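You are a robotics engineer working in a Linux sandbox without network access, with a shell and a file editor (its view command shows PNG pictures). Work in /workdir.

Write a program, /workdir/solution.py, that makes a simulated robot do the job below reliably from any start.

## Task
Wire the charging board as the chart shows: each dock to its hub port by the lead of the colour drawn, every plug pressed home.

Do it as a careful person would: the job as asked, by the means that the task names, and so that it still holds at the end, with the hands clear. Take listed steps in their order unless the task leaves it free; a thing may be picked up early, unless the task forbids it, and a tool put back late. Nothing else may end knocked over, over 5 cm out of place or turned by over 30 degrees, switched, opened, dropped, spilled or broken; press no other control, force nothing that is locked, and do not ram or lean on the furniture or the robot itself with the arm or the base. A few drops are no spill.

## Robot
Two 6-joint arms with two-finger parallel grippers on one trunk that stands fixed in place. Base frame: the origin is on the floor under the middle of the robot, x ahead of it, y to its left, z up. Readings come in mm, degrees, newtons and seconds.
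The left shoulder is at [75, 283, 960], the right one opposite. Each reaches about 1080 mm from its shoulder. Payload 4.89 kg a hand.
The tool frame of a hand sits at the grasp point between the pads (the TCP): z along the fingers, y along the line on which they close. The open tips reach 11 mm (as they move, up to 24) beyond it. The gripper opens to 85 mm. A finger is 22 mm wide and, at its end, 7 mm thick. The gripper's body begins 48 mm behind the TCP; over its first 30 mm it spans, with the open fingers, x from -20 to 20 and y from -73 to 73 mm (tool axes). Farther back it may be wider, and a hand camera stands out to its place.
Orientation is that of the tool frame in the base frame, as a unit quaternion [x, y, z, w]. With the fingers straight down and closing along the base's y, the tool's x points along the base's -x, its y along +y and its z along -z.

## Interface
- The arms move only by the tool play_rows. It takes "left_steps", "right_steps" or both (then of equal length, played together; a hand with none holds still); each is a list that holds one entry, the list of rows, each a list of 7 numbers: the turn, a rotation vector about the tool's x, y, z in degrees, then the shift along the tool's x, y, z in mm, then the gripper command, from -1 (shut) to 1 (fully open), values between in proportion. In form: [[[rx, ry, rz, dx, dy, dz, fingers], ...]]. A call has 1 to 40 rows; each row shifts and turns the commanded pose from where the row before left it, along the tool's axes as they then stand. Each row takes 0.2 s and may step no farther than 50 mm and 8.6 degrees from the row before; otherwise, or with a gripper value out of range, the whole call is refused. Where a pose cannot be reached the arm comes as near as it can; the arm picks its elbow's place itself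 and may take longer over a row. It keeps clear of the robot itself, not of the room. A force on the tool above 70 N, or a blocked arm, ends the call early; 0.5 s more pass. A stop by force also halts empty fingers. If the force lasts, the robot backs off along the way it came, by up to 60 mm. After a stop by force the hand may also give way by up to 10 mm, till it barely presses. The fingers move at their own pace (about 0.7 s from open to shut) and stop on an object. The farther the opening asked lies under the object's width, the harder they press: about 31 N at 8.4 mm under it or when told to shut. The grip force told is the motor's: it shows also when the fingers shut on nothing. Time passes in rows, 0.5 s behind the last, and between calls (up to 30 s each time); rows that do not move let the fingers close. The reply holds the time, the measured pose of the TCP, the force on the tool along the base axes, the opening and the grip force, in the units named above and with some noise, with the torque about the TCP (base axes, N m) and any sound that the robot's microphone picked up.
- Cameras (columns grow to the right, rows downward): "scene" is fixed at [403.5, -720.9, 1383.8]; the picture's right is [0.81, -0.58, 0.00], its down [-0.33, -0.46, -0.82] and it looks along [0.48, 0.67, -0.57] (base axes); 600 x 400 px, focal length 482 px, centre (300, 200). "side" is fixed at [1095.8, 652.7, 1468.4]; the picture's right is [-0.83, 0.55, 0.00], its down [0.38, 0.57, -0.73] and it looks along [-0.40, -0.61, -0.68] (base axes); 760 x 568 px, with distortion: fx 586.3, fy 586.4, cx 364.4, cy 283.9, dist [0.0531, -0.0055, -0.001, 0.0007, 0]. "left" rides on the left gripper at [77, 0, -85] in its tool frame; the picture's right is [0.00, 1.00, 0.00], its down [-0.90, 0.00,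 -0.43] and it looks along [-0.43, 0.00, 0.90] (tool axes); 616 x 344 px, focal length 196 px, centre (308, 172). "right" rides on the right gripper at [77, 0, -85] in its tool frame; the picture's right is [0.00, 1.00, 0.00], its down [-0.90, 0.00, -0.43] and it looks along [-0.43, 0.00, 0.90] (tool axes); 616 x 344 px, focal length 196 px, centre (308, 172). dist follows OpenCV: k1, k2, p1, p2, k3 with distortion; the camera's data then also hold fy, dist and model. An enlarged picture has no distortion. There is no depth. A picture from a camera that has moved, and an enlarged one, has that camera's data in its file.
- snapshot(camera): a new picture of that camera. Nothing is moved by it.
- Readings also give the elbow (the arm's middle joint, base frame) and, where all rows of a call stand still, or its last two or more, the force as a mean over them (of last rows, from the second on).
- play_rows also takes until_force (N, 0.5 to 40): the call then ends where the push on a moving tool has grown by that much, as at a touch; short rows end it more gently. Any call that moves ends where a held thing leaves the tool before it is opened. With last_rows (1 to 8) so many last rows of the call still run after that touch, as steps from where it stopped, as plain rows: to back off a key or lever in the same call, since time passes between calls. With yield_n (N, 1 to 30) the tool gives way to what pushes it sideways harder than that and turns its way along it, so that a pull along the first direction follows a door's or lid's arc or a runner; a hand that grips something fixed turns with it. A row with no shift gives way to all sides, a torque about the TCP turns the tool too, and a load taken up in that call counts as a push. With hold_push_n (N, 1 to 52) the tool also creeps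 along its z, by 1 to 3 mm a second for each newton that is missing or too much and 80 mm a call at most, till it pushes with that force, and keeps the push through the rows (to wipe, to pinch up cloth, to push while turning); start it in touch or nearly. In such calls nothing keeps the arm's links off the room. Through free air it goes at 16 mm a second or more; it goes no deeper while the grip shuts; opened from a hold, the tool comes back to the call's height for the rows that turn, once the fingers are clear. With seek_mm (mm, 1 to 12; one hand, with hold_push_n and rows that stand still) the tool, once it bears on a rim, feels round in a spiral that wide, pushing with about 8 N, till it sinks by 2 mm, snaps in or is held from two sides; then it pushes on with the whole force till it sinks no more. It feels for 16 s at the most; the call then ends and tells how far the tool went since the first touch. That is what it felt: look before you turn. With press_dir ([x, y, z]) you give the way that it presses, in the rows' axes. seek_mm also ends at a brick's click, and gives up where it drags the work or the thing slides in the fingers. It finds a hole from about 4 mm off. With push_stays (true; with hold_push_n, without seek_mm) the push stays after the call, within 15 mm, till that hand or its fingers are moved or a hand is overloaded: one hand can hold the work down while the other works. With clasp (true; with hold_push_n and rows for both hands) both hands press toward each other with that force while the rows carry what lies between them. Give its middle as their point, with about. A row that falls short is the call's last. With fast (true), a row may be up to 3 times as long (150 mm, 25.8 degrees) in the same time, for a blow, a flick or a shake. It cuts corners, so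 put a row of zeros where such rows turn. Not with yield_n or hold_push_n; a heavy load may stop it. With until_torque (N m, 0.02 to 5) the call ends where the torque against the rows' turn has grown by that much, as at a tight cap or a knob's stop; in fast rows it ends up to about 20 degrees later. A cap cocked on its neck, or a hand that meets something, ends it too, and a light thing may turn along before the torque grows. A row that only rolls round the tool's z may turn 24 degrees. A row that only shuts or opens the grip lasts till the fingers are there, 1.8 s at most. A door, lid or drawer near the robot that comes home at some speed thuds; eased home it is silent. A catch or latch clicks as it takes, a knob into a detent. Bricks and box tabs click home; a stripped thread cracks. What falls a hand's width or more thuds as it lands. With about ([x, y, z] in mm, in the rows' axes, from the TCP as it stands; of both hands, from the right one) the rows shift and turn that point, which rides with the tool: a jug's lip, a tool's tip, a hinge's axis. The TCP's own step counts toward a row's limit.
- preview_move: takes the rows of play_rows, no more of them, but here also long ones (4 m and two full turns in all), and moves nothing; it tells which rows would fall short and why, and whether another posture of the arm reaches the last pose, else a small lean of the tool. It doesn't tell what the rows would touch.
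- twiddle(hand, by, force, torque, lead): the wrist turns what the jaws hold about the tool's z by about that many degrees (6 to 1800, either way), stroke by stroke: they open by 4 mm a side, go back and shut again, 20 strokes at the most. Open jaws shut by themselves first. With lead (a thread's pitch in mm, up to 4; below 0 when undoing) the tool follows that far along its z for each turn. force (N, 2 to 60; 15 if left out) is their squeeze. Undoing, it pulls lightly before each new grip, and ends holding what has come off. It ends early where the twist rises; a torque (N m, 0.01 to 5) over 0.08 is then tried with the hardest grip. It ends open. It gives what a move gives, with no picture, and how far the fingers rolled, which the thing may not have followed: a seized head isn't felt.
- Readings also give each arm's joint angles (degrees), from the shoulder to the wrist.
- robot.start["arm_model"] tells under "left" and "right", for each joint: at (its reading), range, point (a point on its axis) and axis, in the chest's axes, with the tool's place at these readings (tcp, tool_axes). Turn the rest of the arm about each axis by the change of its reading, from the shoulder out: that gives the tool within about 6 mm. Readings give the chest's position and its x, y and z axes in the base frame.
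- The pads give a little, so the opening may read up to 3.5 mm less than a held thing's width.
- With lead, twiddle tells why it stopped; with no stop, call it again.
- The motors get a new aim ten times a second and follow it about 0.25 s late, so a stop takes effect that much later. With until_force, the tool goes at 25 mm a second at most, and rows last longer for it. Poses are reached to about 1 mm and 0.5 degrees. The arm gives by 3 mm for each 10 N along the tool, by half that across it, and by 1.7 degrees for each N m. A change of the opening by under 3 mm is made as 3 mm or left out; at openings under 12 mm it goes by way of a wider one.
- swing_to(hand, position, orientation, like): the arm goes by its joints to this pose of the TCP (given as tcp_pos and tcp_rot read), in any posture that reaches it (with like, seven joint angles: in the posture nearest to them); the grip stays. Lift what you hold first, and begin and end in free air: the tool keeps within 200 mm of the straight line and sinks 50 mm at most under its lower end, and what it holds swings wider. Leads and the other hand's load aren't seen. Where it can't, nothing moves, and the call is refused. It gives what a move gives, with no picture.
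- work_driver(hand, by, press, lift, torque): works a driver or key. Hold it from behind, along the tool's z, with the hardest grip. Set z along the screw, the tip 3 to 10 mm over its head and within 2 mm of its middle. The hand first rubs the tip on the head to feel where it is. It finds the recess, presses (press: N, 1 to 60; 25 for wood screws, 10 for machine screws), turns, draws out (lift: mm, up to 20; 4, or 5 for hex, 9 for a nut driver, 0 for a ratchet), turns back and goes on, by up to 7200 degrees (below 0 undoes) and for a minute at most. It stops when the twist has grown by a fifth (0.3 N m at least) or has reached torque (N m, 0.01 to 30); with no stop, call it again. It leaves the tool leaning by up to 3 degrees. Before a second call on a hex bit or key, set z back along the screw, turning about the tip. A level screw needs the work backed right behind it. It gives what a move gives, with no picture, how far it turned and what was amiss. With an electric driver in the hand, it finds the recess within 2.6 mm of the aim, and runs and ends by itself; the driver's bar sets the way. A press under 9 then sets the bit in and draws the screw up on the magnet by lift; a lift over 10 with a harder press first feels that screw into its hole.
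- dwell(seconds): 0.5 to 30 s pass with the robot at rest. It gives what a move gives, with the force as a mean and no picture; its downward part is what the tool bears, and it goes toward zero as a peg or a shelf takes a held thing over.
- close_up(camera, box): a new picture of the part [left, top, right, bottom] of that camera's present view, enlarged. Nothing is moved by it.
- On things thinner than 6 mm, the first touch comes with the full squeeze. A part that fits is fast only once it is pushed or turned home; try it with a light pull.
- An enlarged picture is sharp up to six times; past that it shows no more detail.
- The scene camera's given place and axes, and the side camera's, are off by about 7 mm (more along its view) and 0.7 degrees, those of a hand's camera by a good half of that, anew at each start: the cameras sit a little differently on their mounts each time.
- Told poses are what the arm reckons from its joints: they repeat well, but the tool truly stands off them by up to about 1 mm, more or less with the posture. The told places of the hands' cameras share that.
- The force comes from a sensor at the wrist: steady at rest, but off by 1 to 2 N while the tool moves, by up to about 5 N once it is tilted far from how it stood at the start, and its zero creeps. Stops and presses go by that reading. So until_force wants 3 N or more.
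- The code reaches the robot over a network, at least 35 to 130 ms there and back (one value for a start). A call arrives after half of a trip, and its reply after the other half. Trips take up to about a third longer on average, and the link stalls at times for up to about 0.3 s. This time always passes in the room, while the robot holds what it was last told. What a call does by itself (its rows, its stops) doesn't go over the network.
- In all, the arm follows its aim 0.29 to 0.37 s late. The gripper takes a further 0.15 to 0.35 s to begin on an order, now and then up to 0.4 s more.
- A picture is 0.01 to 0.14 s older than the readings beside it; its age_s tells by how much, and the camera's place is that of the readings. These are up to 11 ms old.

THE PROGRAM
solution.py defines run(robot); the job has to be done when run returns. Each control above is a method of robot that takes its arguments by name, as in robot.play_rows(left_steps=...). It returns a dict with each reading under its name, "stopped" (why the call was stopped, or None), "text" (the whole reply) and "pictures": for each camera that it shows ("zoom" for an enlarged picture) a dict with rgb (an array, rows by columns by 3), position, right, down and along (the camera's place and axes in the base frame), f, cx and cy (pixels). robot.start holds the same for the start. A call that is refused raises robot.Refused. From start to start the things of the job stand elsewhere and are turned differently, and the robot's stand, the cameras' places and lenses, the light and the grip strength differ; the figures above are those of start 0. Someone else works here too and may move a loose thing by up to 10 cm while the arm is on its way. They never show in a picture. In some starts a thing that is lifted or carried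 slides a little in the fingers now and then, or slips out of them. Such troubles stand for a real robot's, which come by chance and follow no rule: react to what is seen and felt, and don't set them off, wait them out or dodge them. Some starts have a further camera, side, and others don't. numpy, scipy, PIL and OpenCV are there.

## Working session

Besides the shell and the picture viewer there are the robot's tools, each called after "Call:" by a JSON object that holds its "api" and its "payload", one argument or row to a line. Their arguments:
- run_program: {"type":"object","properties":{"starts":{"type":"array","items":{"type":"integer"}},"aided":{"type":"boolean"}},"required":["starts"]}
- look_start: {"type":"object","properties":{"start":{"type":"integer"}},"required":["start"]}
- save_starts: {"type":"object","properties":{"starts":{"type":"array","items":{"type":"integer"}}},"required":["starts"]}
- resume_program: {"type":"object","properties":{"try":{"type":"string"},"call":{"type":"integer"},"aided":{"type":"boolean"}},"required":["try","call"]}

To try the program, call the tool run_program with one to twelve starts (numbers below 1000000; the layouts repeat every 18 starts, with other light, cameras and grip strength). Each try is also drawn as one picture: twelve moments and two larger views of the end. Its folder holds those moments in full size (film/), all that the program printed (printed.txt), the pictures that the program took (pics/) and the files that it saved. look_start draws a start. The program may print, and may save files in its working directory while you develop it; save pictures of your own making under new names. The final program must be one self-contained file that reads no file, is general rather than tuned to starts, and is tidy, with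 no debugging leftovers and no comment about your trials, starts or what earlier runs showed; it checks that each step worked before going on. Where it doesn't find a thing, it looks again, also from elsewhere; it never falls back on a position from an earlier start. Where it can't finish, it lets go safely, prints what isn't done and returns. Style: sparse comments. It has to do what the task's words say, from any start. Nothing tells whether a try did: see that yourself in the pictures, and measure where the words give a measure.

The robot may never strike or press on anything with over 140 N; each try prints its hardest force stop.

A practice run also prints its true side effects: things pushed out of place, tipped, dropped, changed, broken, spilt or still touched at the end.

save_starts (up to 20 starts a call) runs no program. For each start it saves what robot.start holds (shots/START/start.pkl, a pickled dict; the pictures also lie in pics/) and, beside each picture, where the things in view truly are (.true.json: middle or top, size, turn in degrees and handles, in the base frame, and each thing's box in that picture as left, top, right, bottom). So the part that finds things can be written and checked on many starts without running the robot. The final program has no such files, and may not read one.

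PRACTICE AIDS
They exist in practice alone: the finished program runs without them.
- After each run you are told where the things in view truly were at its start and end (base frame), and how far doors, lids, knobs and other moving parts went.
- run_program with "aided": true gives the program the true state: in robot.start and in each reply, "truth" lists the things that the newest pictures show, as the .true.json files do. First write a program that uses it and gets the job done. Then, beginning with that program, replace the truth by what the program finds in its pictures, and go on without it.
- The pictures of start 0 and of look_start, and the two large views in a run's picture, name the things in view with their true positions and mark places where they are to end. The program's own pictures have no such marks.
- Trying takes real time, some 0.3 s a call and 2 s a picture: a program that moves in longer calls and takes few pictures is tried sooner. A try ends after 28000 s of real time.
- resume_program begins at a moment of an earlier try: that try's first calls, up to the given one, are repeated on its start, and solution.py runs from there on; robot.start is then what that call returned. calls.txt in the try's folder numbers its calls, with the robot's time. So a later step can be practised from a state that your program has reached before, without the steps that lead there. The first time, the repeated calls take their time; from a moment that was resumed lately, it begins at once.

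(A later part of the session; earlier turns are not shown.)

```bash
cd /workdir; wc -l dev/p*.py; cat dev/build.sh; cat dev/p1_base.py
```

```text
  510 dev/p1_base.py
  283 dev/p2_cell.py
  757 dev/p3_job.py
  143 dev/p9_debug.py
   18 dev/pics.py
 1711 total
#!/bin/sh
cd /workdir
if [ "$1" = clean ]; then cat dev/p1_base.py dev/p2_cell.py dev/p3_job.py > solution.py
else cat dev/p1_base.py dev/p2_cell.py dev/p3_job.py dev/p9_debug.py $@ > solution.py; fi
python -c "import ast;ast.parse(open('solution.py').read())"
"""Wire the charging board as its chart shows.

One hand picks a plug off the table and lets the lead hang, the other takes the
hanging plug, and each hand presses its plug home. Millimetres and degrees.
Board frame: origin in the middle hub port, x toward the docks, z up.
Plug frame: origin in the middle of the body, x toward the tip, y across the width.
"""
import itertools
from collections import namedtuple
from functools import cached_property, lru_cache

import cv2
import numpy as np
from numpy.linalg import inv, norm
from scipy.optimize import least_squares
from scipy.spatial.transform import Rotation

X, Y, Z = np.eye(3)

Kind = namedtuple("Kind", "length width thick metal")
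HUB_PLUG = Kind(24, 17, 9, 9)
FLAT_PLUG = Kind(22, 13, 8, 7)
ROUND_PLUG = Kind(24, 11, 10, 9)
CORD = Kind(0, 4.7, 4.7, 0)
RELIEF = 9
TIP = 24  # how far the nearly shut fingers reach past the tool frame

# hue, hue tolerance, least saturation
COLOURS = {"red": (2, 12, 0.5), "orange": (23, 8, 0.66), "green": (119, 37, 0.43),
           "blue": (220, 16, 0.45), "purple": (289, 43, 0.31)}

PORTS = np.array([[0, 84 - 42 * i, 0] for i in range(5)], float)
DOCKS = np.array([[101, 160 - 80 * i, 0] for i in range(5)], float)
TABLE = -44.4
# table, board, hub, its lugs, docks, their fittings, chart ledge, chart:
# x from, x to, half width, top, slope of the near face
BLOCKS = np.array([[-900, 900, 2000, TABLE, 0], [-43, 205, 210, -32, 0], [-33, 26, 110, 0, 0],
                   [-11, 11, 129, -25, 0], [72, 189, 192, 0, 0], [128, 189, 192, 15, 0],
                   [290, 500, 124, -25, 0], [301, 500, 212, 225, 0.57]], float)
LEVELS = BLOCKS[:3, 3]

JOINT_RANGE = np.array([[-168, 168], [-93, 110], [8, 157], [-60, 255], [16, 145], [-172, 172]])


class Setback(Exception):
    """A step did not work out; the job goes on from what is then seen and felt."""


class NoWay(Setback):
    """No free path was found; nothing has moved."""


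# ---------------------------------------------------------------- geometry

def unit(v):
    return np.asarray(v, float) / norm(v)


def pose(rot=None, at=(0, 0, 0)):
    out = np.eye(4)
    if rot is not None:
        out[:3, :3] = rot
    out[:3, 3] = at
    return out


def shift(by):
    return pose(at=by)


def turn(axis, degrees):
    return pose(Rotation.from_rotvec(np.radians(degrees) * np.asarray(axis)).as_matrix())


def frame(x, y, at=(0, 0, 0)):
    x = unit(x)
    y = unit(y - x * np.dot(x, y))
    return pose(np.column_stack([x, y, np.cross(x, y)]), at)


def place(frame_, points):
    return np.asarray(points, float) @ frame_[:3, :3].T + frame_[:3, 3]


def rotvec(a, b):
    return np.degrees(Rotation.from_matrix(a[:3, :3].T @ b[:3, :3]).as_rotvec())


def twist(six):
    return pose(Rotation.from_rotvec(np.radians(six[3:])).as_matrix(), six[:3])


def leaning(yaw, lean, roll=0):
    """Fingers down, then leaning away from the robot, then turned about the vertical."""
    return turn(Z, yaw) @ turn(X, roll) @ turn(Y, 180 - lean)


def angles(tool):
    yaw, roll, pitch = Rotation.from_matrix((tool @ turn(Y, -180))[:3, :3]).as_euler("ZXY", degrees=True)
    return np.array([yaw, -pitch, roll])


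def track(stations, counts, ease=1):
    """Poses through the stations, with yaw and lean changing evenly so that the wrist never winds up."""
    points = [[*station[:3, 3], *angles(station)] for station in stations]
    legs = [np.linspace(a, b, count + 1)[1:] for a, b, count in zip(points, points[1:], counts)]
    rows = np.vstack([*points[:1] * (ease - 1), *legs, *points[-1:] * (ease - 1)])
    rows = [rows[i:i + ease].mean(0) for i in range(len(rows) - ease + 1)]
    return [shift(row[:3]) @ leaning(*row[3:]) for row in rows]


def rows_needed(a, b, step):
    yaw, lean, roll = np.abs(angles(a) - angles(b))
    return int(max(norm(a[:3, 3] - b[:3, 3]) / step, (np.hypot(yaw, lean) + roll) / 8)) + 1


# ---------------------------------------------------------------- pictures

class View:
    def __init__(self, picture, fix=np.eye(4), gains=1):
        self.rgb = picture["rgb"] * np.float32(gains) / np.float32(255)
        self.told = frame(picture["right"], np.asarray(picture["down"]), picture["position"])
        self.pose = self.told @ fix
        self.f = picture["f"]
        self.centre = np.array([picture["cx"], picture["cy"]]) - 0.5
        self.size = np.array(self.rgb.shape[1::-1])

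    @property
    def eye(self):
        return self.pose[:3, 3]

    def project(self, points):
        local = (np.asarray(points) - self.eye) @ self.pose[:3, :3]
        return self.centre + self.f * local[..., :2] / np.maximum(local[..., 2:], 1)

    def sees(self, points, margin=0):
        pixels = self.project(points)
        return np.all((pixels > margin) & (pixels < self.size - margin), axis=-1)

    def ray(self, pixels):
        flat = (np.asarray(pixels, float) - self.centre) / self.f
        return flat @ self.pose[:3, :2].T + self.pose[:3, 2]

    def on_level(self, pixels, z):
        ray = self.ray(pixels)
        return self.eye + ray * (z - self.eye[2]) / np.minimum(ray[..., 2:], -0.05)

    def scale(self, point):
        """Pixels per millimetre at the point."""
        return self.f / max((point - self.eye) @ self.pose[:3, 2], 1)

    @cached_property
    def masks(self):
        h, s, v = cv2.split(cv2.cvtColor(cv2.GaussianBlur(self.rgb, (0, 0), 0.7), cv2.COLOR_RGB2HSV))
        return {colour: ((np.abs((h - hue + 180) % 360 - 180) < tolerance) & (s > least) & (s * v > 0.035)
                         ).astype(np.float32) for colour, (hue, tolerance, least) in COLOURS.items()}

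    @cached_property
    def clutter(self):
        return sum(self.masks.values())

    def flat(self, image, plane, half, grain):
        """The image as it lies in the x-y plane of a frame; rows run along x."""
        return sample(image, self.project(place(plane, grid(half, grain))))


def grid(half, grain):
    xs, ys = (np.arange(-round(h / grain), round(h / grain) + 1) * grain for h in half)
    return np.stack(np.meshgrid(xs, ys, [0.0], indexing="ij"), -1)[:, :, 0]


def sample(image, pixels):
    return cv2.remap(image, pixels.astype(np.float32), None, cv2.INTER_LINEAR)


def box_distance(points, half):
    return (np.abs(points[..., :2]) - half).max(-1)


def port_face(points):
    return np.minimum(box_distance(points, (2.8, 6.3)), -box_distance(points, (11.6, 7.1)))


def match(image, pattern):
    """Normalised correlation; a faint chequer keeps blank areas from matching."""
    chequer = np.indices(image.shape).sum(0) % 2
    return cv2.matchTemplate(image + np.float32(0.02) * chequer.astype(np.float32), pattern, cv2.TM_CCOEFF_NORMED)


def socket_pattern(kind, grain):
    if kind == HUB_PLUG:
        bright = port_face(grid((14, 10), grain))
    elif kind == FLAT_PLUG:
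        bright = box_distance(grid((6, 6.5), grain), (1.9, 4.8))
    else:
        bright = norm(grid((6, 6), grain), axis=-1) - 3.2
    return cv2.GaussianBlur(np.clip(bright / grain + 0.5, 0, 1).astype(np.float32), (0, 0), 0.5 / grain)


def find_socket(view, board, at, kind, reach, grain=0.25):
    """Where the socket near `at` (board frame) appears, and how well it matches."""
    pattern = socket_pattern(kind, grain)
    half = (np.array(pattern.shape) - 1) / 2 * grain + reach
    image = view.flat(view.rgb.mean(2), board @ shift(at), half, grain)
    score = match(image, pattern)
    i, j = np.unravel_index(score.argmax(), score.shape)
    if not (0 < i < len(score) - 1 and 0 < j < len(score) - 1):
        return at, 0.0
    peak = [k + (a - c) / (2 * (a + c - 2 * b) - 1e-9)
            for k, (a, b, c) in ((i, score[i - 1:i + 2, j]), (j, score[i, j - 1:j + 2]))]
    return at + np.append((np.array(peak) - (len(score) - 1) / 2) * grain, 0), score[i, j]


def anchor(view, board, end, reach):
    """Correct the camera's place by where the socket appears; False if that doesn't show."""
    spot, score = find_socket(view, board, end.socket, end.kind, reach, 0.15)
    if score > 0.8:
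        view.pose = shift(board[:3, :3] @ (end.socket - spot)) @ view.pose
    return score > 0.8


def find_hub(view, centre, reach=230):
    """The board's rough pose from the row of hub ports, or None."""
    grain = 1.5
    points = grid((16, 100), grain)
    pattern = sum(np.clip(port_face(points - port) / grain + 0.5, 0, 1) for port in PORTS)
    pattern = cv2.GaussianBlur(pattern.astype(np.float32), (0, 0), 1)
    grey = view.rgb.min(2)
    best, board = 0.6, None
    for dz, yaw in itertools.product(range(-48, 49, 12), range(-21, 22, 3)):
        plane = shift(centre + dz * Z) @ turn(Z, yaw)
        score = match(view.flat(grey, plane, (16 + reach, 100 + reach), grain), pattern)
        if score.max() > best:
            best = score.max()
            peak = np.array(np.unravel_index(score.argmax(), score.shape)) - (np.array(score.shape) - 1) / 2
            board = plane @ shift(np.append(peak * grain, 0))
    return board


def white_balance(view, board):
    """Colour gains that make the faces of the hub ports white."""
    faces = np.vstack([view.flat(view.rgb, board @ shift(port), (12, 7), 1).reshape(-1, 3) for port in PORTS])
    white = np.median(faces[faces.mean(1) >= np.percentile(faces.mean(1), 75)], axis=0)
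    return np.clip(white.mean() / white * [1.015, 1, 0.98], 0.88, 1.12)


def sight_sockets(view, board, reach):
    """(socket index, kind, pixel) of each socket that shows clearly."""
    found = []
    for index, at in enumerate(np.vstack([PORTS, DOCKS])):
        if view.sees(place(board, at), 12):
            kinds = [HUB_PLUG] if index < len(PORTS) else [FLAT_PLUG, ROUND_PLUG]
            (spot, score), kind = max(((find_socket(view, board, at, k, reach), k) for k in kinds),
                                      key=lambda option: option[0][1])
            if score > 0.88:
                found.append((index, kind, view.project(place(board, spot))))
    return found


def adjust(sightings, board):
    """Board pose and camera mounting error that best explain (view, sockets) pairs."""
    sockets = np.vstack([PORTS, DOCKS])

    def unpack(x):
        return board @ shift(x[:3]) @ turn(Z, x[3]), twist(x[4:])

    def errors(x):
        trial, fix = unpack(x)
        out = [x[4:] / [60, 60, 60, 6, 6, 6]]
        for view, found in sightings:
            view.pose = view.told @ fix
            for index, _, pixel in found:
                point = place(trial, sockets[index])
                out.append((view.project(point) - pixel) / view.scale(point))
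        return np.concatenate(out)

    result = least_squares(errors, np.zeros(10), loss="soft_l1", f_scale=0.3)
    return *unpack(result.x), np.median(np.abs(errors(result.x)[6:]))


def icon_rows(drawings, size):
    """(height, places from the left) of each even row with one icon of every colour."""
    icons = []
    for drawn in drawings:
        solid = cv2.morphologyEx((drawn > 0.5).astype(np.uint8), cv2.MORPH_OPEN, np.ones((size, size), np.uint8))
        _, _, stats, centres = cv2.connectedComponentsWithStats(solid)
        icons.append(centres[1 + np.argsort(-stats[1:, 4])[:6]])
    for row in map(np.array, itertools.product(*icons)):
        gaps = np.diff(np.sort(row[:, 0]))
        if np.ptp(row[:, 1]) < 20 and gaps.min() > max(0.8 * gaps.max(), 25):
            yield row[:, 1].mean(), np.argsort(np.argsort(-row[:, 0])).tolist()


def read_chart(view, board):
    """{colour: (port index, dock index)} as drawn, or None if it can't be read."""
    plane = board @ shift([380, 0, 90]) @ turn(Y, -60)
    drawings = [view.flat(mask, plane, (200, 300), 1) for mask in view.masks.values()]
    for size in (7, 6, 8):
        rows = sorted(icon_rows(drawings, size))
        if len(rows) == 2 and rows[1][0] - rows[0][0] > 60:
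            return dict(zip(COLOURS, zip(rows[0][1], rows[1][1])))
    return None


# ---------------------------------------------------------------- plugs in pictures

@lru_cache(None)
def plug_parts(kind):
    """Corner points of the convex parts: body, strain relief, start of the cord."""
    radius = 2.5
    around = np.radians(np.arange(0, 360, 22.5) + 11.25)
    ring = np.column_stack([0 * around, np.cos(around), np.sin(around)])
    core = np.sign(ring) * [0, kind.width / 2 - radius, kind.thick / 2 - radius]
    body = [core + (radius - bevel) * ring + sign * (kind.length / 2 - 0.5 + bevel) * X
            for sign in (-1, 1) for bevel in (0, 0.5)]

    def cone(*rings):
        return np.vstack([r * ring - (kind.length / 2 + back) * X for back, r in rings])

    return np.vstack(body), cone((0, 3.35), (RELIEF, 2.35)), cone((RELIEF - 1, 2.35), (RELIEF + 4, 2.35))


def outline(view, plug, kind):
    """Points along the plug's coloured silhouette, with their outward normals in the picture."""
    hulls = []
    for part in plug_parts(kind):
        points = place(plug, part)
        pixels = view.project(points)
        order = cv2.convexHull(pixels.astype(np.float32), returnPoints=False)[:, 0]
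        edges = np.roll(pixels[order], -1, 0) - pixels[order]
        lengths = norm(edges, axis=1) + 1e-9
        hulls.append((points[order], pixels[order], edges[:, ::-1] * [1, -1] / lengths[:, None], lengths))
    scale = view.scale(plug[:3, 3])
    all_points, all_normals = [], []
    for index, (points, _, normals, lengths) in enumerate(hulls[:2]):
        ends = np.cumsum(lengths)
        along = np.linspace(0, ends[-1], (90, 30)[index], endpoint=False)
        edge = np.searchsorted(ends, along, side="right")
        share = (1 - (ends[edge] - along) / lengths[edge])[:, None]
        spots = points[edge] * (1 - share) + np.roll(points, -1, 0)[edge] * share
        keep = view.sees(spots, 2)
        for _, corners, sides, _ in hulls[:index] + hulls[index + 1:]:
            keep &= (view.project(spots) @ sides.T - (corners * sides).sum(1)).max(1) > 0.8 * scale
        all_points.append(spots[keep])
        all_normals.append(normals[edge][keep])
    return np.vstack(all_points), np.vstack(all_normals)


def edge_offsets(view, colour, points, normals, reach, scale):
    """How far outward of each outline point the colour ends, in millimetres."""
    steps = np.linspace(-reach, reach, 21)
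    pixels = view.project(points)[:, None] + normals[:, None] * (steps * scale)[:, None]
    return (2 * sample(view.masks[colour], pixels).mean(1) - 1) * reach


FREE = (30, 30, 30, 40, 40, 40)
COARSE = (4, 4, 4, 3, 3, 2, 2, 1.5, 1.5, 1, 1, 1)
FINE = (2, 1.5, 1, 1, 0.8, 0.8)
WIDE = (7, 7, 5, *COARSE, 0.8, 0.8)
SMALL_STEPS = [twist(0.1 * row) for row in np.eye(6)]


def clear_of_fingers(points, eye, tool, width):
    """Which points have no finger in front of them nor, mirroring their colour, right behind them."""
    sights = (eye - points) / norm(eye - points, axis=1)[:, None]
    x, y, z = place(inv(tool), points + sights * np.arange(-4, 30, 1.0)[:, None, None]).T
    out = np.abs(y) - width / 2
    return ~((np.abs(x) < 11.7) & (z < TIP + 0.5) & (out > -1.2) & (out < np.minimum(7.5 + TIP - z, 13))).any(1)


def fit_plug(views, colour, kind, guess, play=FREE, reaches=COARSE, tool=None, pivot=0):
    """The pose near `guess` that fits the silhouettes, and the share of outline that it explains.

    `play` tells how far it may shift and turn about a point `pivot` ahead of its middle.
    """
    ahead, back = shift(pivot * X), shift(-pivot * X)
    plug, score = guess, 0.0
    play = np.append(play, 0.4)  # the last unknown is how far the colour bleeds
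    for reach in reaches:
        moved = np.concatenate([(inv(guess @ ahead) @ plug @ ahead)[:3, 3], rotvec(guess, plug), [0]])
        rows, errors, shares = [np.diag(1 / play)], [-moved / play], []
        for view in views:
            points, normals = outline(view, plug, kind)
            scale = view.scale(plug[:3, 3])
            if len(points):
                inside = (view.project(points) - normals * scale)[None]
                keep = (sample(view.clutter, inside) - sample(view.masks[colour], inside))[0] < 0.5
                if tool is not None:
                    fingers = tool @ shift((inv(tool) @ plug)[1, 3] * Y)
                    keep &= clear_of_fingers(points, view.eye, fingers, kind.width)
                points, normals = points[keep], normals[keep]
            if len(points) < 8:
                return guess, 0.0
            local = place(inv(plug @ ahead), points)
            offsets = edge_offsets(view, colour, points, normals, reach, scale)
            start = view.project(points)
            slopes = [((view.project(place(plug @ ahead @ step, local)) - start) * normals).sum(1) / (0.1 * scale)
                      for step in SMALL_STEPS]
            weights = (0.8 / reach) / np.hypot(1, 3 * offsets / reach) * (np.abs(offsets) < 0.97 * reach)
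            rows.append(np.column_stack([*slopes, np.ones(len(points))]) * weights[:, None])
            errors.append(offsets * weights)
            misfit = np.abs(offsets - np.clip(np.median(offsets), -0.3, 0.3))
            shares.append(np.clip(1.25 - misfit / 0.5, 0, 1).sum() / max(len(points), 80 if tool is None else 15))
        step = np.linalg.lstsq(np.vstack(rows), np.concatenate(errors), rcond=None)[0]
        plug = plug @ ahead @ twist(step[:6]) @ back
        score = np.mean(shares) if tool is None else min(shares)
    return plug, score


def refit(views, colour, kind, guess, play, tool=None, pivot=0):
    """Fit near the guess, or farther off where that explains clearly more."""
    near = fit_plug(views, colour, kind, guess, play, WIDE, tool, pivot)
    if near[1] > 0.7:
        return near
    far = fit_plug(views, colour, kind, guess, 4 * np.array(play), WIDE, tool, pivot)
    return far if far[1] > near[1] + 0.15 else near


def coverage(view, colour, kind, plug):
    """The share of the plug's body that shows its colour, not counting what other leads hide."""
    pixels = view.project(place(plug, grid((kind.length / 2 - 1, kind.width / 2 - 1.5), 1)))
    own = sample(view.masks[colour], pixels)
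    hidden = sample(view.clutter, pixels) - own
    return own.mean() / max(1 - hidden.mean(), 0.5)


def facing(views, colour, kind, plug):
    """Toward 1 where the colour goes on behind the body, toward -1 where it goes on in front."""
    ahead = np.outer(kind.length / 2 + np.arange(2, 7), X)
    return np.mean([sign * sample(view.masks[colour], view.project(place(plug, -sign * ahead))[None]).mean()
                    for view in views for sign in (1, -1)]) * 2


Blob = namedtuple("Blob", "pixel heading girth")


def thick_blobs(view, colour, scale):
    """Patches of the colour too thick to be cord; `scale` is one number or one for each pixel."""
    depth = (cv2.distanceTransform(view.masks[colour].astype(np.uint8), cv2.DIST_L2, 5) - 0.3) / scale
    count, labels = cv2.connectedComponents((depth > 3.0).astype(np.uint8))
    blobs = []
    for label in range(1, count):
        rows, columns = np.nonzero(labels == label)
        girth = depth[rows, columns].max()
        if len(rows) > 5 and 3.6 < girth < 16:
            pixels = np.column_stack([columns, rows])
            middle = pixels.mean(0)
            blobs.append(Blob(middle, np.linalg.svd(pixels - middle, full_matrices=False)[2][0], girth))
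    return sorted(blobs, key=lambda blob: -blob.girth)


def lying_over(view, colour, scale):
    """The colours that cut this one's lead into pieces."""
    count, labels, stats, _ = cv2.connectedComponentsWithStats(view.masks[colour].astype(np.uint8))
    disc = cv2.getStructuringElement(cv2.MORPH_ELLIPSE, (2 * int(10 * scale) + 1,) * 2)
    reached = sum(cv2.dilate((labels == label).astype(np.uint8), disc)
                  for label in range(1, count) if stats[label, 4] > 12 * scale ** 2)
    return {other for other in COLOURS if other != colour and (view.masks[other] * (reached > 1)).sum() > 6 * scale ** 2}


def free_stretches(view, colour, centre):
    """Level frames along the cord, where it has room for a finger on either side."""
    stretches = []
    for yaw in range(0, 180, 12):
        plane = shift(centre) @ turn(Z, yaw)
        own, every = (view.flat(mask, plane, (140, 140), 1) for mask in (view.masks[colour], view.clutter))
        lone = cv2.boxFilter(every, -1, (41, 29), normalize=False) < 29 * (CORD.width + 1.5)
        straight = cv2.blur(own, (1, 23)) > 0.95
        stretches += [plane @ shift([i - 140, j - 140, 0]) for i, j in np.argwhere(lone & straight)[::15]]
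    return stretches


def meet(sights):
    """The point nearest to the rays through (view, pixel) pairs, and by how much they miss it."""
    rays = [(view.eye, unit(view.ray(pixel))) for view, pixel in sights]
    across = [np.eye(3) - np.outer(ray, ray) for _, ray in rays]
    point = np.linalg.solve(sum(across), sum(a @ eye for a, (eye, _) in zip(across, rays)))
    return point, max(norm(a @ (point - eye)) for a, (eye, _) in zip(across, rays))


def parallax(a, b, point):
    return np.degrees(np.arccos(np.clip(unit(a - point) @ unit(b - point), -1, 1)))


Seen = namedtuple("Seen", "kind pose score")


def find_plugs(views, colour, kinds, near, within):
    """Plugs of the colour that two views show near a point; no patch of colour counts twice."""
    found = []
    blobs = [thick_blobs(view, colour, view.scale(near))[:4] for view in views]
    for pair in itertools.product(*blobs):
        point, miss = meet([(view, blob.pixel) for view, blob in zip(views, pair)])
        if miss > 4 or norm(point - near) > within:
            continue
        planes = [unit(np.cross(view.ray(blob.pixel), view.pose[:3, :2] @ blob.heading))
                  for view, blob in zip(views, pair)]
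        sight = unit(sum(unit(view.eye - point) for view in views))
        axis = np.linalg.svd(np.vstack(planes + [0.15 * sight]))[2][2]
        face = Z if abs(axis[2]) < 0.7 else sight
        fits = []
        for kind, sign, roll in itertools.product(kinds, (1, -1), (0, 60, 120)):
            guess = frame(sign * axis, np.cross(face, sign * axis), point) @ turn(X, roll)
            fits.append(Seen(kind, *fit_plug(views, colour, kind, guess)))
        best = max(fits, key=lambda seen: seen.score + 0.1 * seen.pose[2, 2] ** 2
                   + 0.15 * facing(views, colour, seen.kind, seen.pose))
        best = Seen(best.kind, *fit_plug(views, colour, best.kind, best.pose, reaches=FINE))
        if best.score > 0.55 and facing(views, colour, best.kind, best.pose) > 0:
            found.append((best, set(map(id, pair))))
    return [seen for seen, pair in found if not any(rival.score > seen.score and pair & used for rival, used in found)]
```

```bash
cd /workdir; cat dev/p2_cell.py
```

```text
# ---------------------------------------------------------------- arms

# x, y, z, radius of spheres that cover the hand behind the fingers (tool frame)
HAND = np.array([[0, 0, -110, 45], [0, 0, -150, 45], [0, 0, -195, 45], [0, 0, -242, 62],
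                 [-41, 0, -100, 26], [83, 0, -100, 22], [55, 0, -112, 18]], float)
# heights of travel over the hub: a hand tied to a lead, an empty hand, a hand with a lead hanging from it
LOW, CLEAR, HIGH = 150, 215, 450
SLACK = 255  # how far apart the two ends of a cord may safely be


def finger_points(opening):
    """Points on the fingers and their linkage (tool frame)."""
    inner = opening / 2
    sections = [(TIP, 11, inner + 7), (TIP - 6, 11, inner + 13), (0, 12, inner + 13), (-14, 13, inner + 15),
                (-20, 14, inner + 32), (-43, 17, inner / 2 + 50), (-68, 19, inner / 6 + 66)]
    return np.array([[x, sign * y, z] for z, half, outer in sections for x in np.linspace(-half, half, 4)
                     for y in np.linspace(inner, outer, 3) for sign in (-1, 1)])


def hand_spheres(tool, opening):
    fingers = finger_points(opening)
    spheres = np.vstack([HAND, np.column_stack([fingers, np.zeros(len(fingers))])])
    return np.column_stack([place(tool, spheres[:, :3]), spheres[:, 3]])


def distance_to(blocks, points):
    x, y, z = points.T[:, :, None]
    near, far, half, top, slope = blocks.T
    ahead = (near + slope * (z - TABLE) - x) / np.hypot(1, slope)
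    out = np.stack([np.maximum(ahead, x - far), np.abs(y) - half, z - top])
    return (norm(np.maximum(out, 0), axis=0) + np.minimum(out.max(0), 0)).min(1)


class Arm:
    def __init__(self, name, start):
        self.name = name
        self.side = 1 if name == "right" else -1
        self.note(start)
        self.aim = self.tool
        self.spread = 85
        self.camera = inv(self.tool) @ View(start["pictures"][name]).told
        self.fix = np.eye(4)
        self.gains = 1
        self.board = None
        self.hold = None

    def note(self, reply):
        rot = Rotation.from_quat(reply[self.name + "_tcp_rot"]).as_matrix()
        self.tool = pose(rot, reply[self.name + "_tcp_pos"])
        self.opening = reply[self.name + "_opening"]

    def links(self, tool):
        """Spheres that cover the arm at a tool pose, and by how much that pose passes a joint's range."""
        base = np.array([60, -420 * self.side, 960])
        z = tool[:3, 2]
        wrist = tool[:3, 3] - 242 * z - base
        heading = np.arctan2(wrist[1], wrist[0]) - np.arcsin(self.side * 134 / max(norm(wrist[:2]), 134))
        out, across = np.array([np.cos(heading), np.sin(heading), 0]), np.array([-np.sin(heading), np.cos(heading), 0])
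        w = unit(np.cross(z, across))
        knee = wrist - 100 * w
        reach, height = knee @ out, knee[2]
        bend = np.arccos(np.clip((reach ** 2 + height ** 2 - 425 ** 2 - 392 ** 2) / (2 * 425 * 392), -1, 1))
        lift = np.arctan2(reach, height) - np.arctan2(392 * np.sin(bend), 425 + 392 * np.cos(bend))
        joints = np.degrees([heading, lift, bend, lift + bend + np.arctan2(w[2], w @ out),
                             np.arccos(self.side * z @ across), np.arctan2(w @ tool[:3, 1], -w @ tool[:3, 0])])
        excess = max((JOINT_RANGE[:, 0] - joints).max(), (joints - JOINT_RANGE[:, 1]).max())
        elbow = 425 * (np.sin(lift) * out + np.cos(lift) * Z)
        links = np.vstack([np.linspace(0 * Z, elbow, 5) + 138 * self.side * across,
                           np.linspace(elbow, reach * out + height * Z, 6), knee])
        return np.column_stack([links + base, np.full(len(links), 62)]), excess

    def reaches(self, tool):
        return self.links(tool)[1] <= 0


class Cell:
    """The two arms, their cameras and what they must keep clear of."""

    def __init__(self, robot):
        self.robot = robot
        self.arms = [Arm(name, robot.start) for name in ("right", "left")]
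        self.board = shift([665, 0, 785])
        self.blocks = BLOCKS[:1]
        self.sounds = set()

    def other(self, arm):
        return self.arms[arm is self.arms[0]]

    def gap(self, tools, opening=None):
        """The least room that arms at these poses have to the furniture and to each other."""
        bodies, gaps = [], []
        for arm, tool in tools.items():
            links, excess = arm.links(tool)
            if excess > 0:
                gaps.append(-10 - excess)
            spheres = np.vstack([links, hand_spheres(tool, opening or arm.spread)])
            gaps.append((distance_to(self.blocks, place(inv(self.board), spheres[:, :3])) - spheres[:, 3]).min())
            bodies.append(spheres)
        for a, b in itertools.combinations(bodies, 2):
            gaps.append((norm(a[:, None, :3] - b[:, :3], axis=2) - a[:, 3:] - b[:, 3]).min() - 15)
        return min(gaps)

    def span(self, tools):
        """How far apart the ends of the cord in hand are; 0 if one of them is loose."""
        ends = [place(tool @ arm.hold.grip, -21 * X) for arm, tool in tools.items() if arm.hold]
        if len(ends) == 1:
            lead = next(arm.hold.lead for arm in self.arms if arm.hold)
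            ends += [place(self.board, end.socket + 33 * Z) for end in lead.ends if end.state != LOOSE]
        return norm(ends[0] - ends[-1]) if ends else 0

    def listen(self, reply):
        for line in reply["text"].splitlines():
            self.sounds |= {sound for sound in ("snap", "pop") if "heard" in line and sound in line}
        return reply

    def play(self, paths, **options):
        """Lead arms through equally long lists of poses; True if the call was stopped."""
        for first in range(0, min(map(len, paths.values())), 40):
            steps = {}
            for arm, path in paths.items():
                rows = []
                for goal in path[first:first + 40]:
                    step = [*rotvec(arm.aim, goal), *(inv(arm.aim) @ goal)[:3, 3], arm.spread / 42.5 - 1]
                    rows.append([float(value) for value in step])
                    arm.aim = goal
                steps[arm.name + "_steps"] = [rows]
            try:
                reply = self.listen(self.robot.play_rows(**steps, **options))
            except self.robot.Refused as refusal:
                for arm in paths:
                    arm.aim = arm.tool
                raise Setback(f"a move was refused: {refusal}")
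            stopped = bool(reply["stopped"])
            for arm in self.arms:
                arm.note(reply)
                astray = norm((arm.aim - arm.tool)[:3, 3]) > 5
                stopped |= astray and "out of reach" in reply["text"]
                if astray or (reply["stopped"] and arm in paths):
                    arm.aim = arm.tool
            for arm in self.arms:
                if arm.hold and arm.opening < arm.hold.kind.width - 3.8:
                    arm.hold = None
                    raise Setback("a plug has left the fingers")
            if stopped:
                return True
        return False

    @staticmethod
    def paths(stations, step=45, ease=1):
        """Rows through a list of {arm: pose}; the arms set out and arrive together."""
        ways = {arm: [arm.aim] + [station[arm] for station in stations] for arm in stations[0]}
        counts = np.max([[rows_needed(a, b, step) for a, b in zip(way, way[1:])] for way in ways.values()], axis=0)
        return {arm: track(way, counts, ease) for arm, way in ways.items()}

    def glide(self, arm, *goals, step=45):
        if self.play(self.paths([{arm: goal} for goal in goals], step)):
            raise Setback("the arm was stopped")

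    def raised(self, arm, tool, goal, level, lift):
        """The pose from which a hand sets out for, or comes down on, one end of its way."""
        ends = place(inv(self.board), [arm.aim[:3, 3], goal[:3, 3]])
        if level is None and norm(ends[0, :2] - ends[1, :2]) < 25:
            level = -np.inf
        elif level is None:
            over_board = ends[:, 1].min() < 240 and ends[:, 1].max() > -240
            level = 60 if not over_board else LOW if arm.hold and not self.other(arm).hold else CLEAR
        rise = max(self.board[2, 3] + level - tool[2, 3], 0) + lift
        for inward in range(0, int(0.8 * rise) + 1, 20):
            if arm.reaches(shift([30 - inward, 0, rise]) @ tool):
                break
        return shift([-inward, 0, rise]) @ tool

    def route(self, goals, levels):
        """Free paths to {arm: pose}, by way of higher and wider poses if need be."""
        now = {arm: arm.aim for arm in self.arms}
        first, last = self.gap(now), self.gap({**now, **goals})
        needed = max(min(first, last, 12) - 1, -8)
        longest = max(self.span(now), np.clip(self.span({**now, **goals}), SLACK, SLACK + 20)) + 5
        for lift, inward, apart in DETOURS:
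            stations = [{arm: self.raised(arm, tools[arm], goal, levels.get(arm), lift) for arm, goal in goals.items()}
                        for tools in (now, goals)]
            if inward or apart:
                stations[1:1] = [{arm: shift([-inward, -arm.side * apart, 0])
                                  @ track([stations[0][arm], stations[1][arm]], [4])[quarter] for arm in goals}
                                 for quarter in (0, 2)]
            paths = self.paths(distinct(stations + [goals], now), ease=5 if any(arm.hold for arm in goals) else 1)
            rows = [{**now, **dict(zip(paths, tools))} for tools in zip(*paths.values())]
            if all(self.span(row) < longest and self.gap(row) > min(needed, first - 1 + 2 * i)
                   for i, row in enumerate(rows)):
                return paths
        raise NoWay("no free way for the arms")

    def travel(self, goals, levels=None):
        """Move to {arm: pose}; back to where it began if something holds an arm up."""
        start = {arm: arm.aim for arm in goals}
        paths = self.route(goals, levels or {})
        guard = {"until_force": 15} if all(arm.hold for arm in self.arms) else {}
        if self.play(paths, **guard):
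            rows = [dict(zip(paths, tools)) for tools in zip(*paths.values())]
            reached = np.argmin([sum(norm((tool - arm.tool)[:3, 3]) for arm, tool in row.items()) for row in rows])
            self.play(self.paths(rows[:reached][::-1] + [start]))
            raise Setback("the arm was stopped")

    def lower(self, arm, goal, point, heights):
        """Come down over the goal in stages; returns the sideways error that the point still has."""
        error = np.zeros(3)
        for stage, height in enumerate(heights):
            goal_here = shift(height * Z) @ goal
            self.glide(arm, shift(error + (height - heights[stage - 1]) * Z) @ arm.aim if stage else goal_here, step=15)
            error = np.clip(place(goal_here, point) - place(arm.tool, point), -3, 3) * [1, 1, 0]
        return error

    def push(self, arm, depth, force, nudge=(0, 0, 0)):
        """Go straight down till the force has grown by so much; True if it has."""
        start = shift(nudge) @ arm.aim
        touched = self.play({arm: track([start, shift(-depth * Z) @ start], [int(depth / 3) + 1])}, until_force=force)
        if touched and norm((start - arm.tool)[:2, 3]) < 3:
            arm.aim = shift((arm.tool - start)[2, 3] * Z) @ start
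        return touched

    def seek(self, arm, width):
        """Feel round for a hole under the tool."""
        self.play({arm: [arm.aim] * 2}, hold_push_n=12, seek_mm=width, press_dir=(-arm.aim[2, :3]).tolist())
        arm.aim = arm.tool

    def grip(self, arm, opening):
        arm.spread = opening
        self.play({arm: [arm.aim]})

    def wait(self, seconds):
        self.listen(self.robot.dwell(seconds=seconds))

    def look(self, arm, point, radius):
        """A picture of what lies within `radius` of the point."""
        local = place(inv(arm.tool @ arm.camera @ arm.fix), point)
        local[2] = max(local[2], 30)
        half = np.array([308, 172]) * np.clip(196 * radius / local[2] / 172, 1 / 6, 1)
        middle = np.clip([308, 172] + 196 * local[:2] / local[2], half, [616, 344] - half)
        box = [int(round(value)) for value in (*(middle - half), *(middle + half))]
        if half[0] > 290:
            picture = self.listen(self.robot.snapshot(camera=arm.name))["pictures"][arm.name]
        else:
            picture = self.listen(self.robot.close_up(camera=arm.name, box=box))["pictures"]["zoom"]
        return View(picture, arm.fix, arm.gains)

    def resting(self, arm):
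        return shift([480, -430 * arm.side, 1060]) @ leaning(0, 0)

    def travel_both(self, first, second, levels=None):
        """Move two arms to their (arm, pose) together, or else with the second one waiting aside."""
        try:
            self.travel(dict([first, second]), levels)
        except NoWay:
            if not second[0].hold:
                self.travel({second[0]: self.resting(second[0])})
            self.travel(dict([first]), levels)
            self.travel(dict([second]), levels)

    def bring(self, arm, goal, level=None):
        """Move one arm, with the other one out of its way unless that holds something."""
        other = self.other(arm)
        if other.hold or np.allclose(other.aim, self.resting(other), atol=5):
            return self.travel({arm: goal}, {arm: level})
        self.travel_both((arm, goal), (other, self.resting(other)), {arm: level})

    def viewpoints(self, arm, point, stances, distance):
        """Those poses, one for each (yaw, lean), from which the camera can be aimed at the point."""
        spot = arm.camera[:3, 3] + distance * unit([-0.33, 0, 0.94])
        tools = [shift(point) @ leaning(*stance) @ shift(-spot) for stance in stances]
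        return [tool for tool in tools if self.gap({arm: tool}) > 12]


DETOURS = sorted(itertools.product((0, 70, 150), (0, 60, 120, 190), (0, 130)), key=sum)


def distinct(stations, start):
    kept = [start]
    for station in stations:
        if any(not np.allclose(goal, kept[-1][arm], atol=1e-3) for arm, goal in station.items()):
            kept.append(station)
    return kept[1:] or stations[-1:]
```

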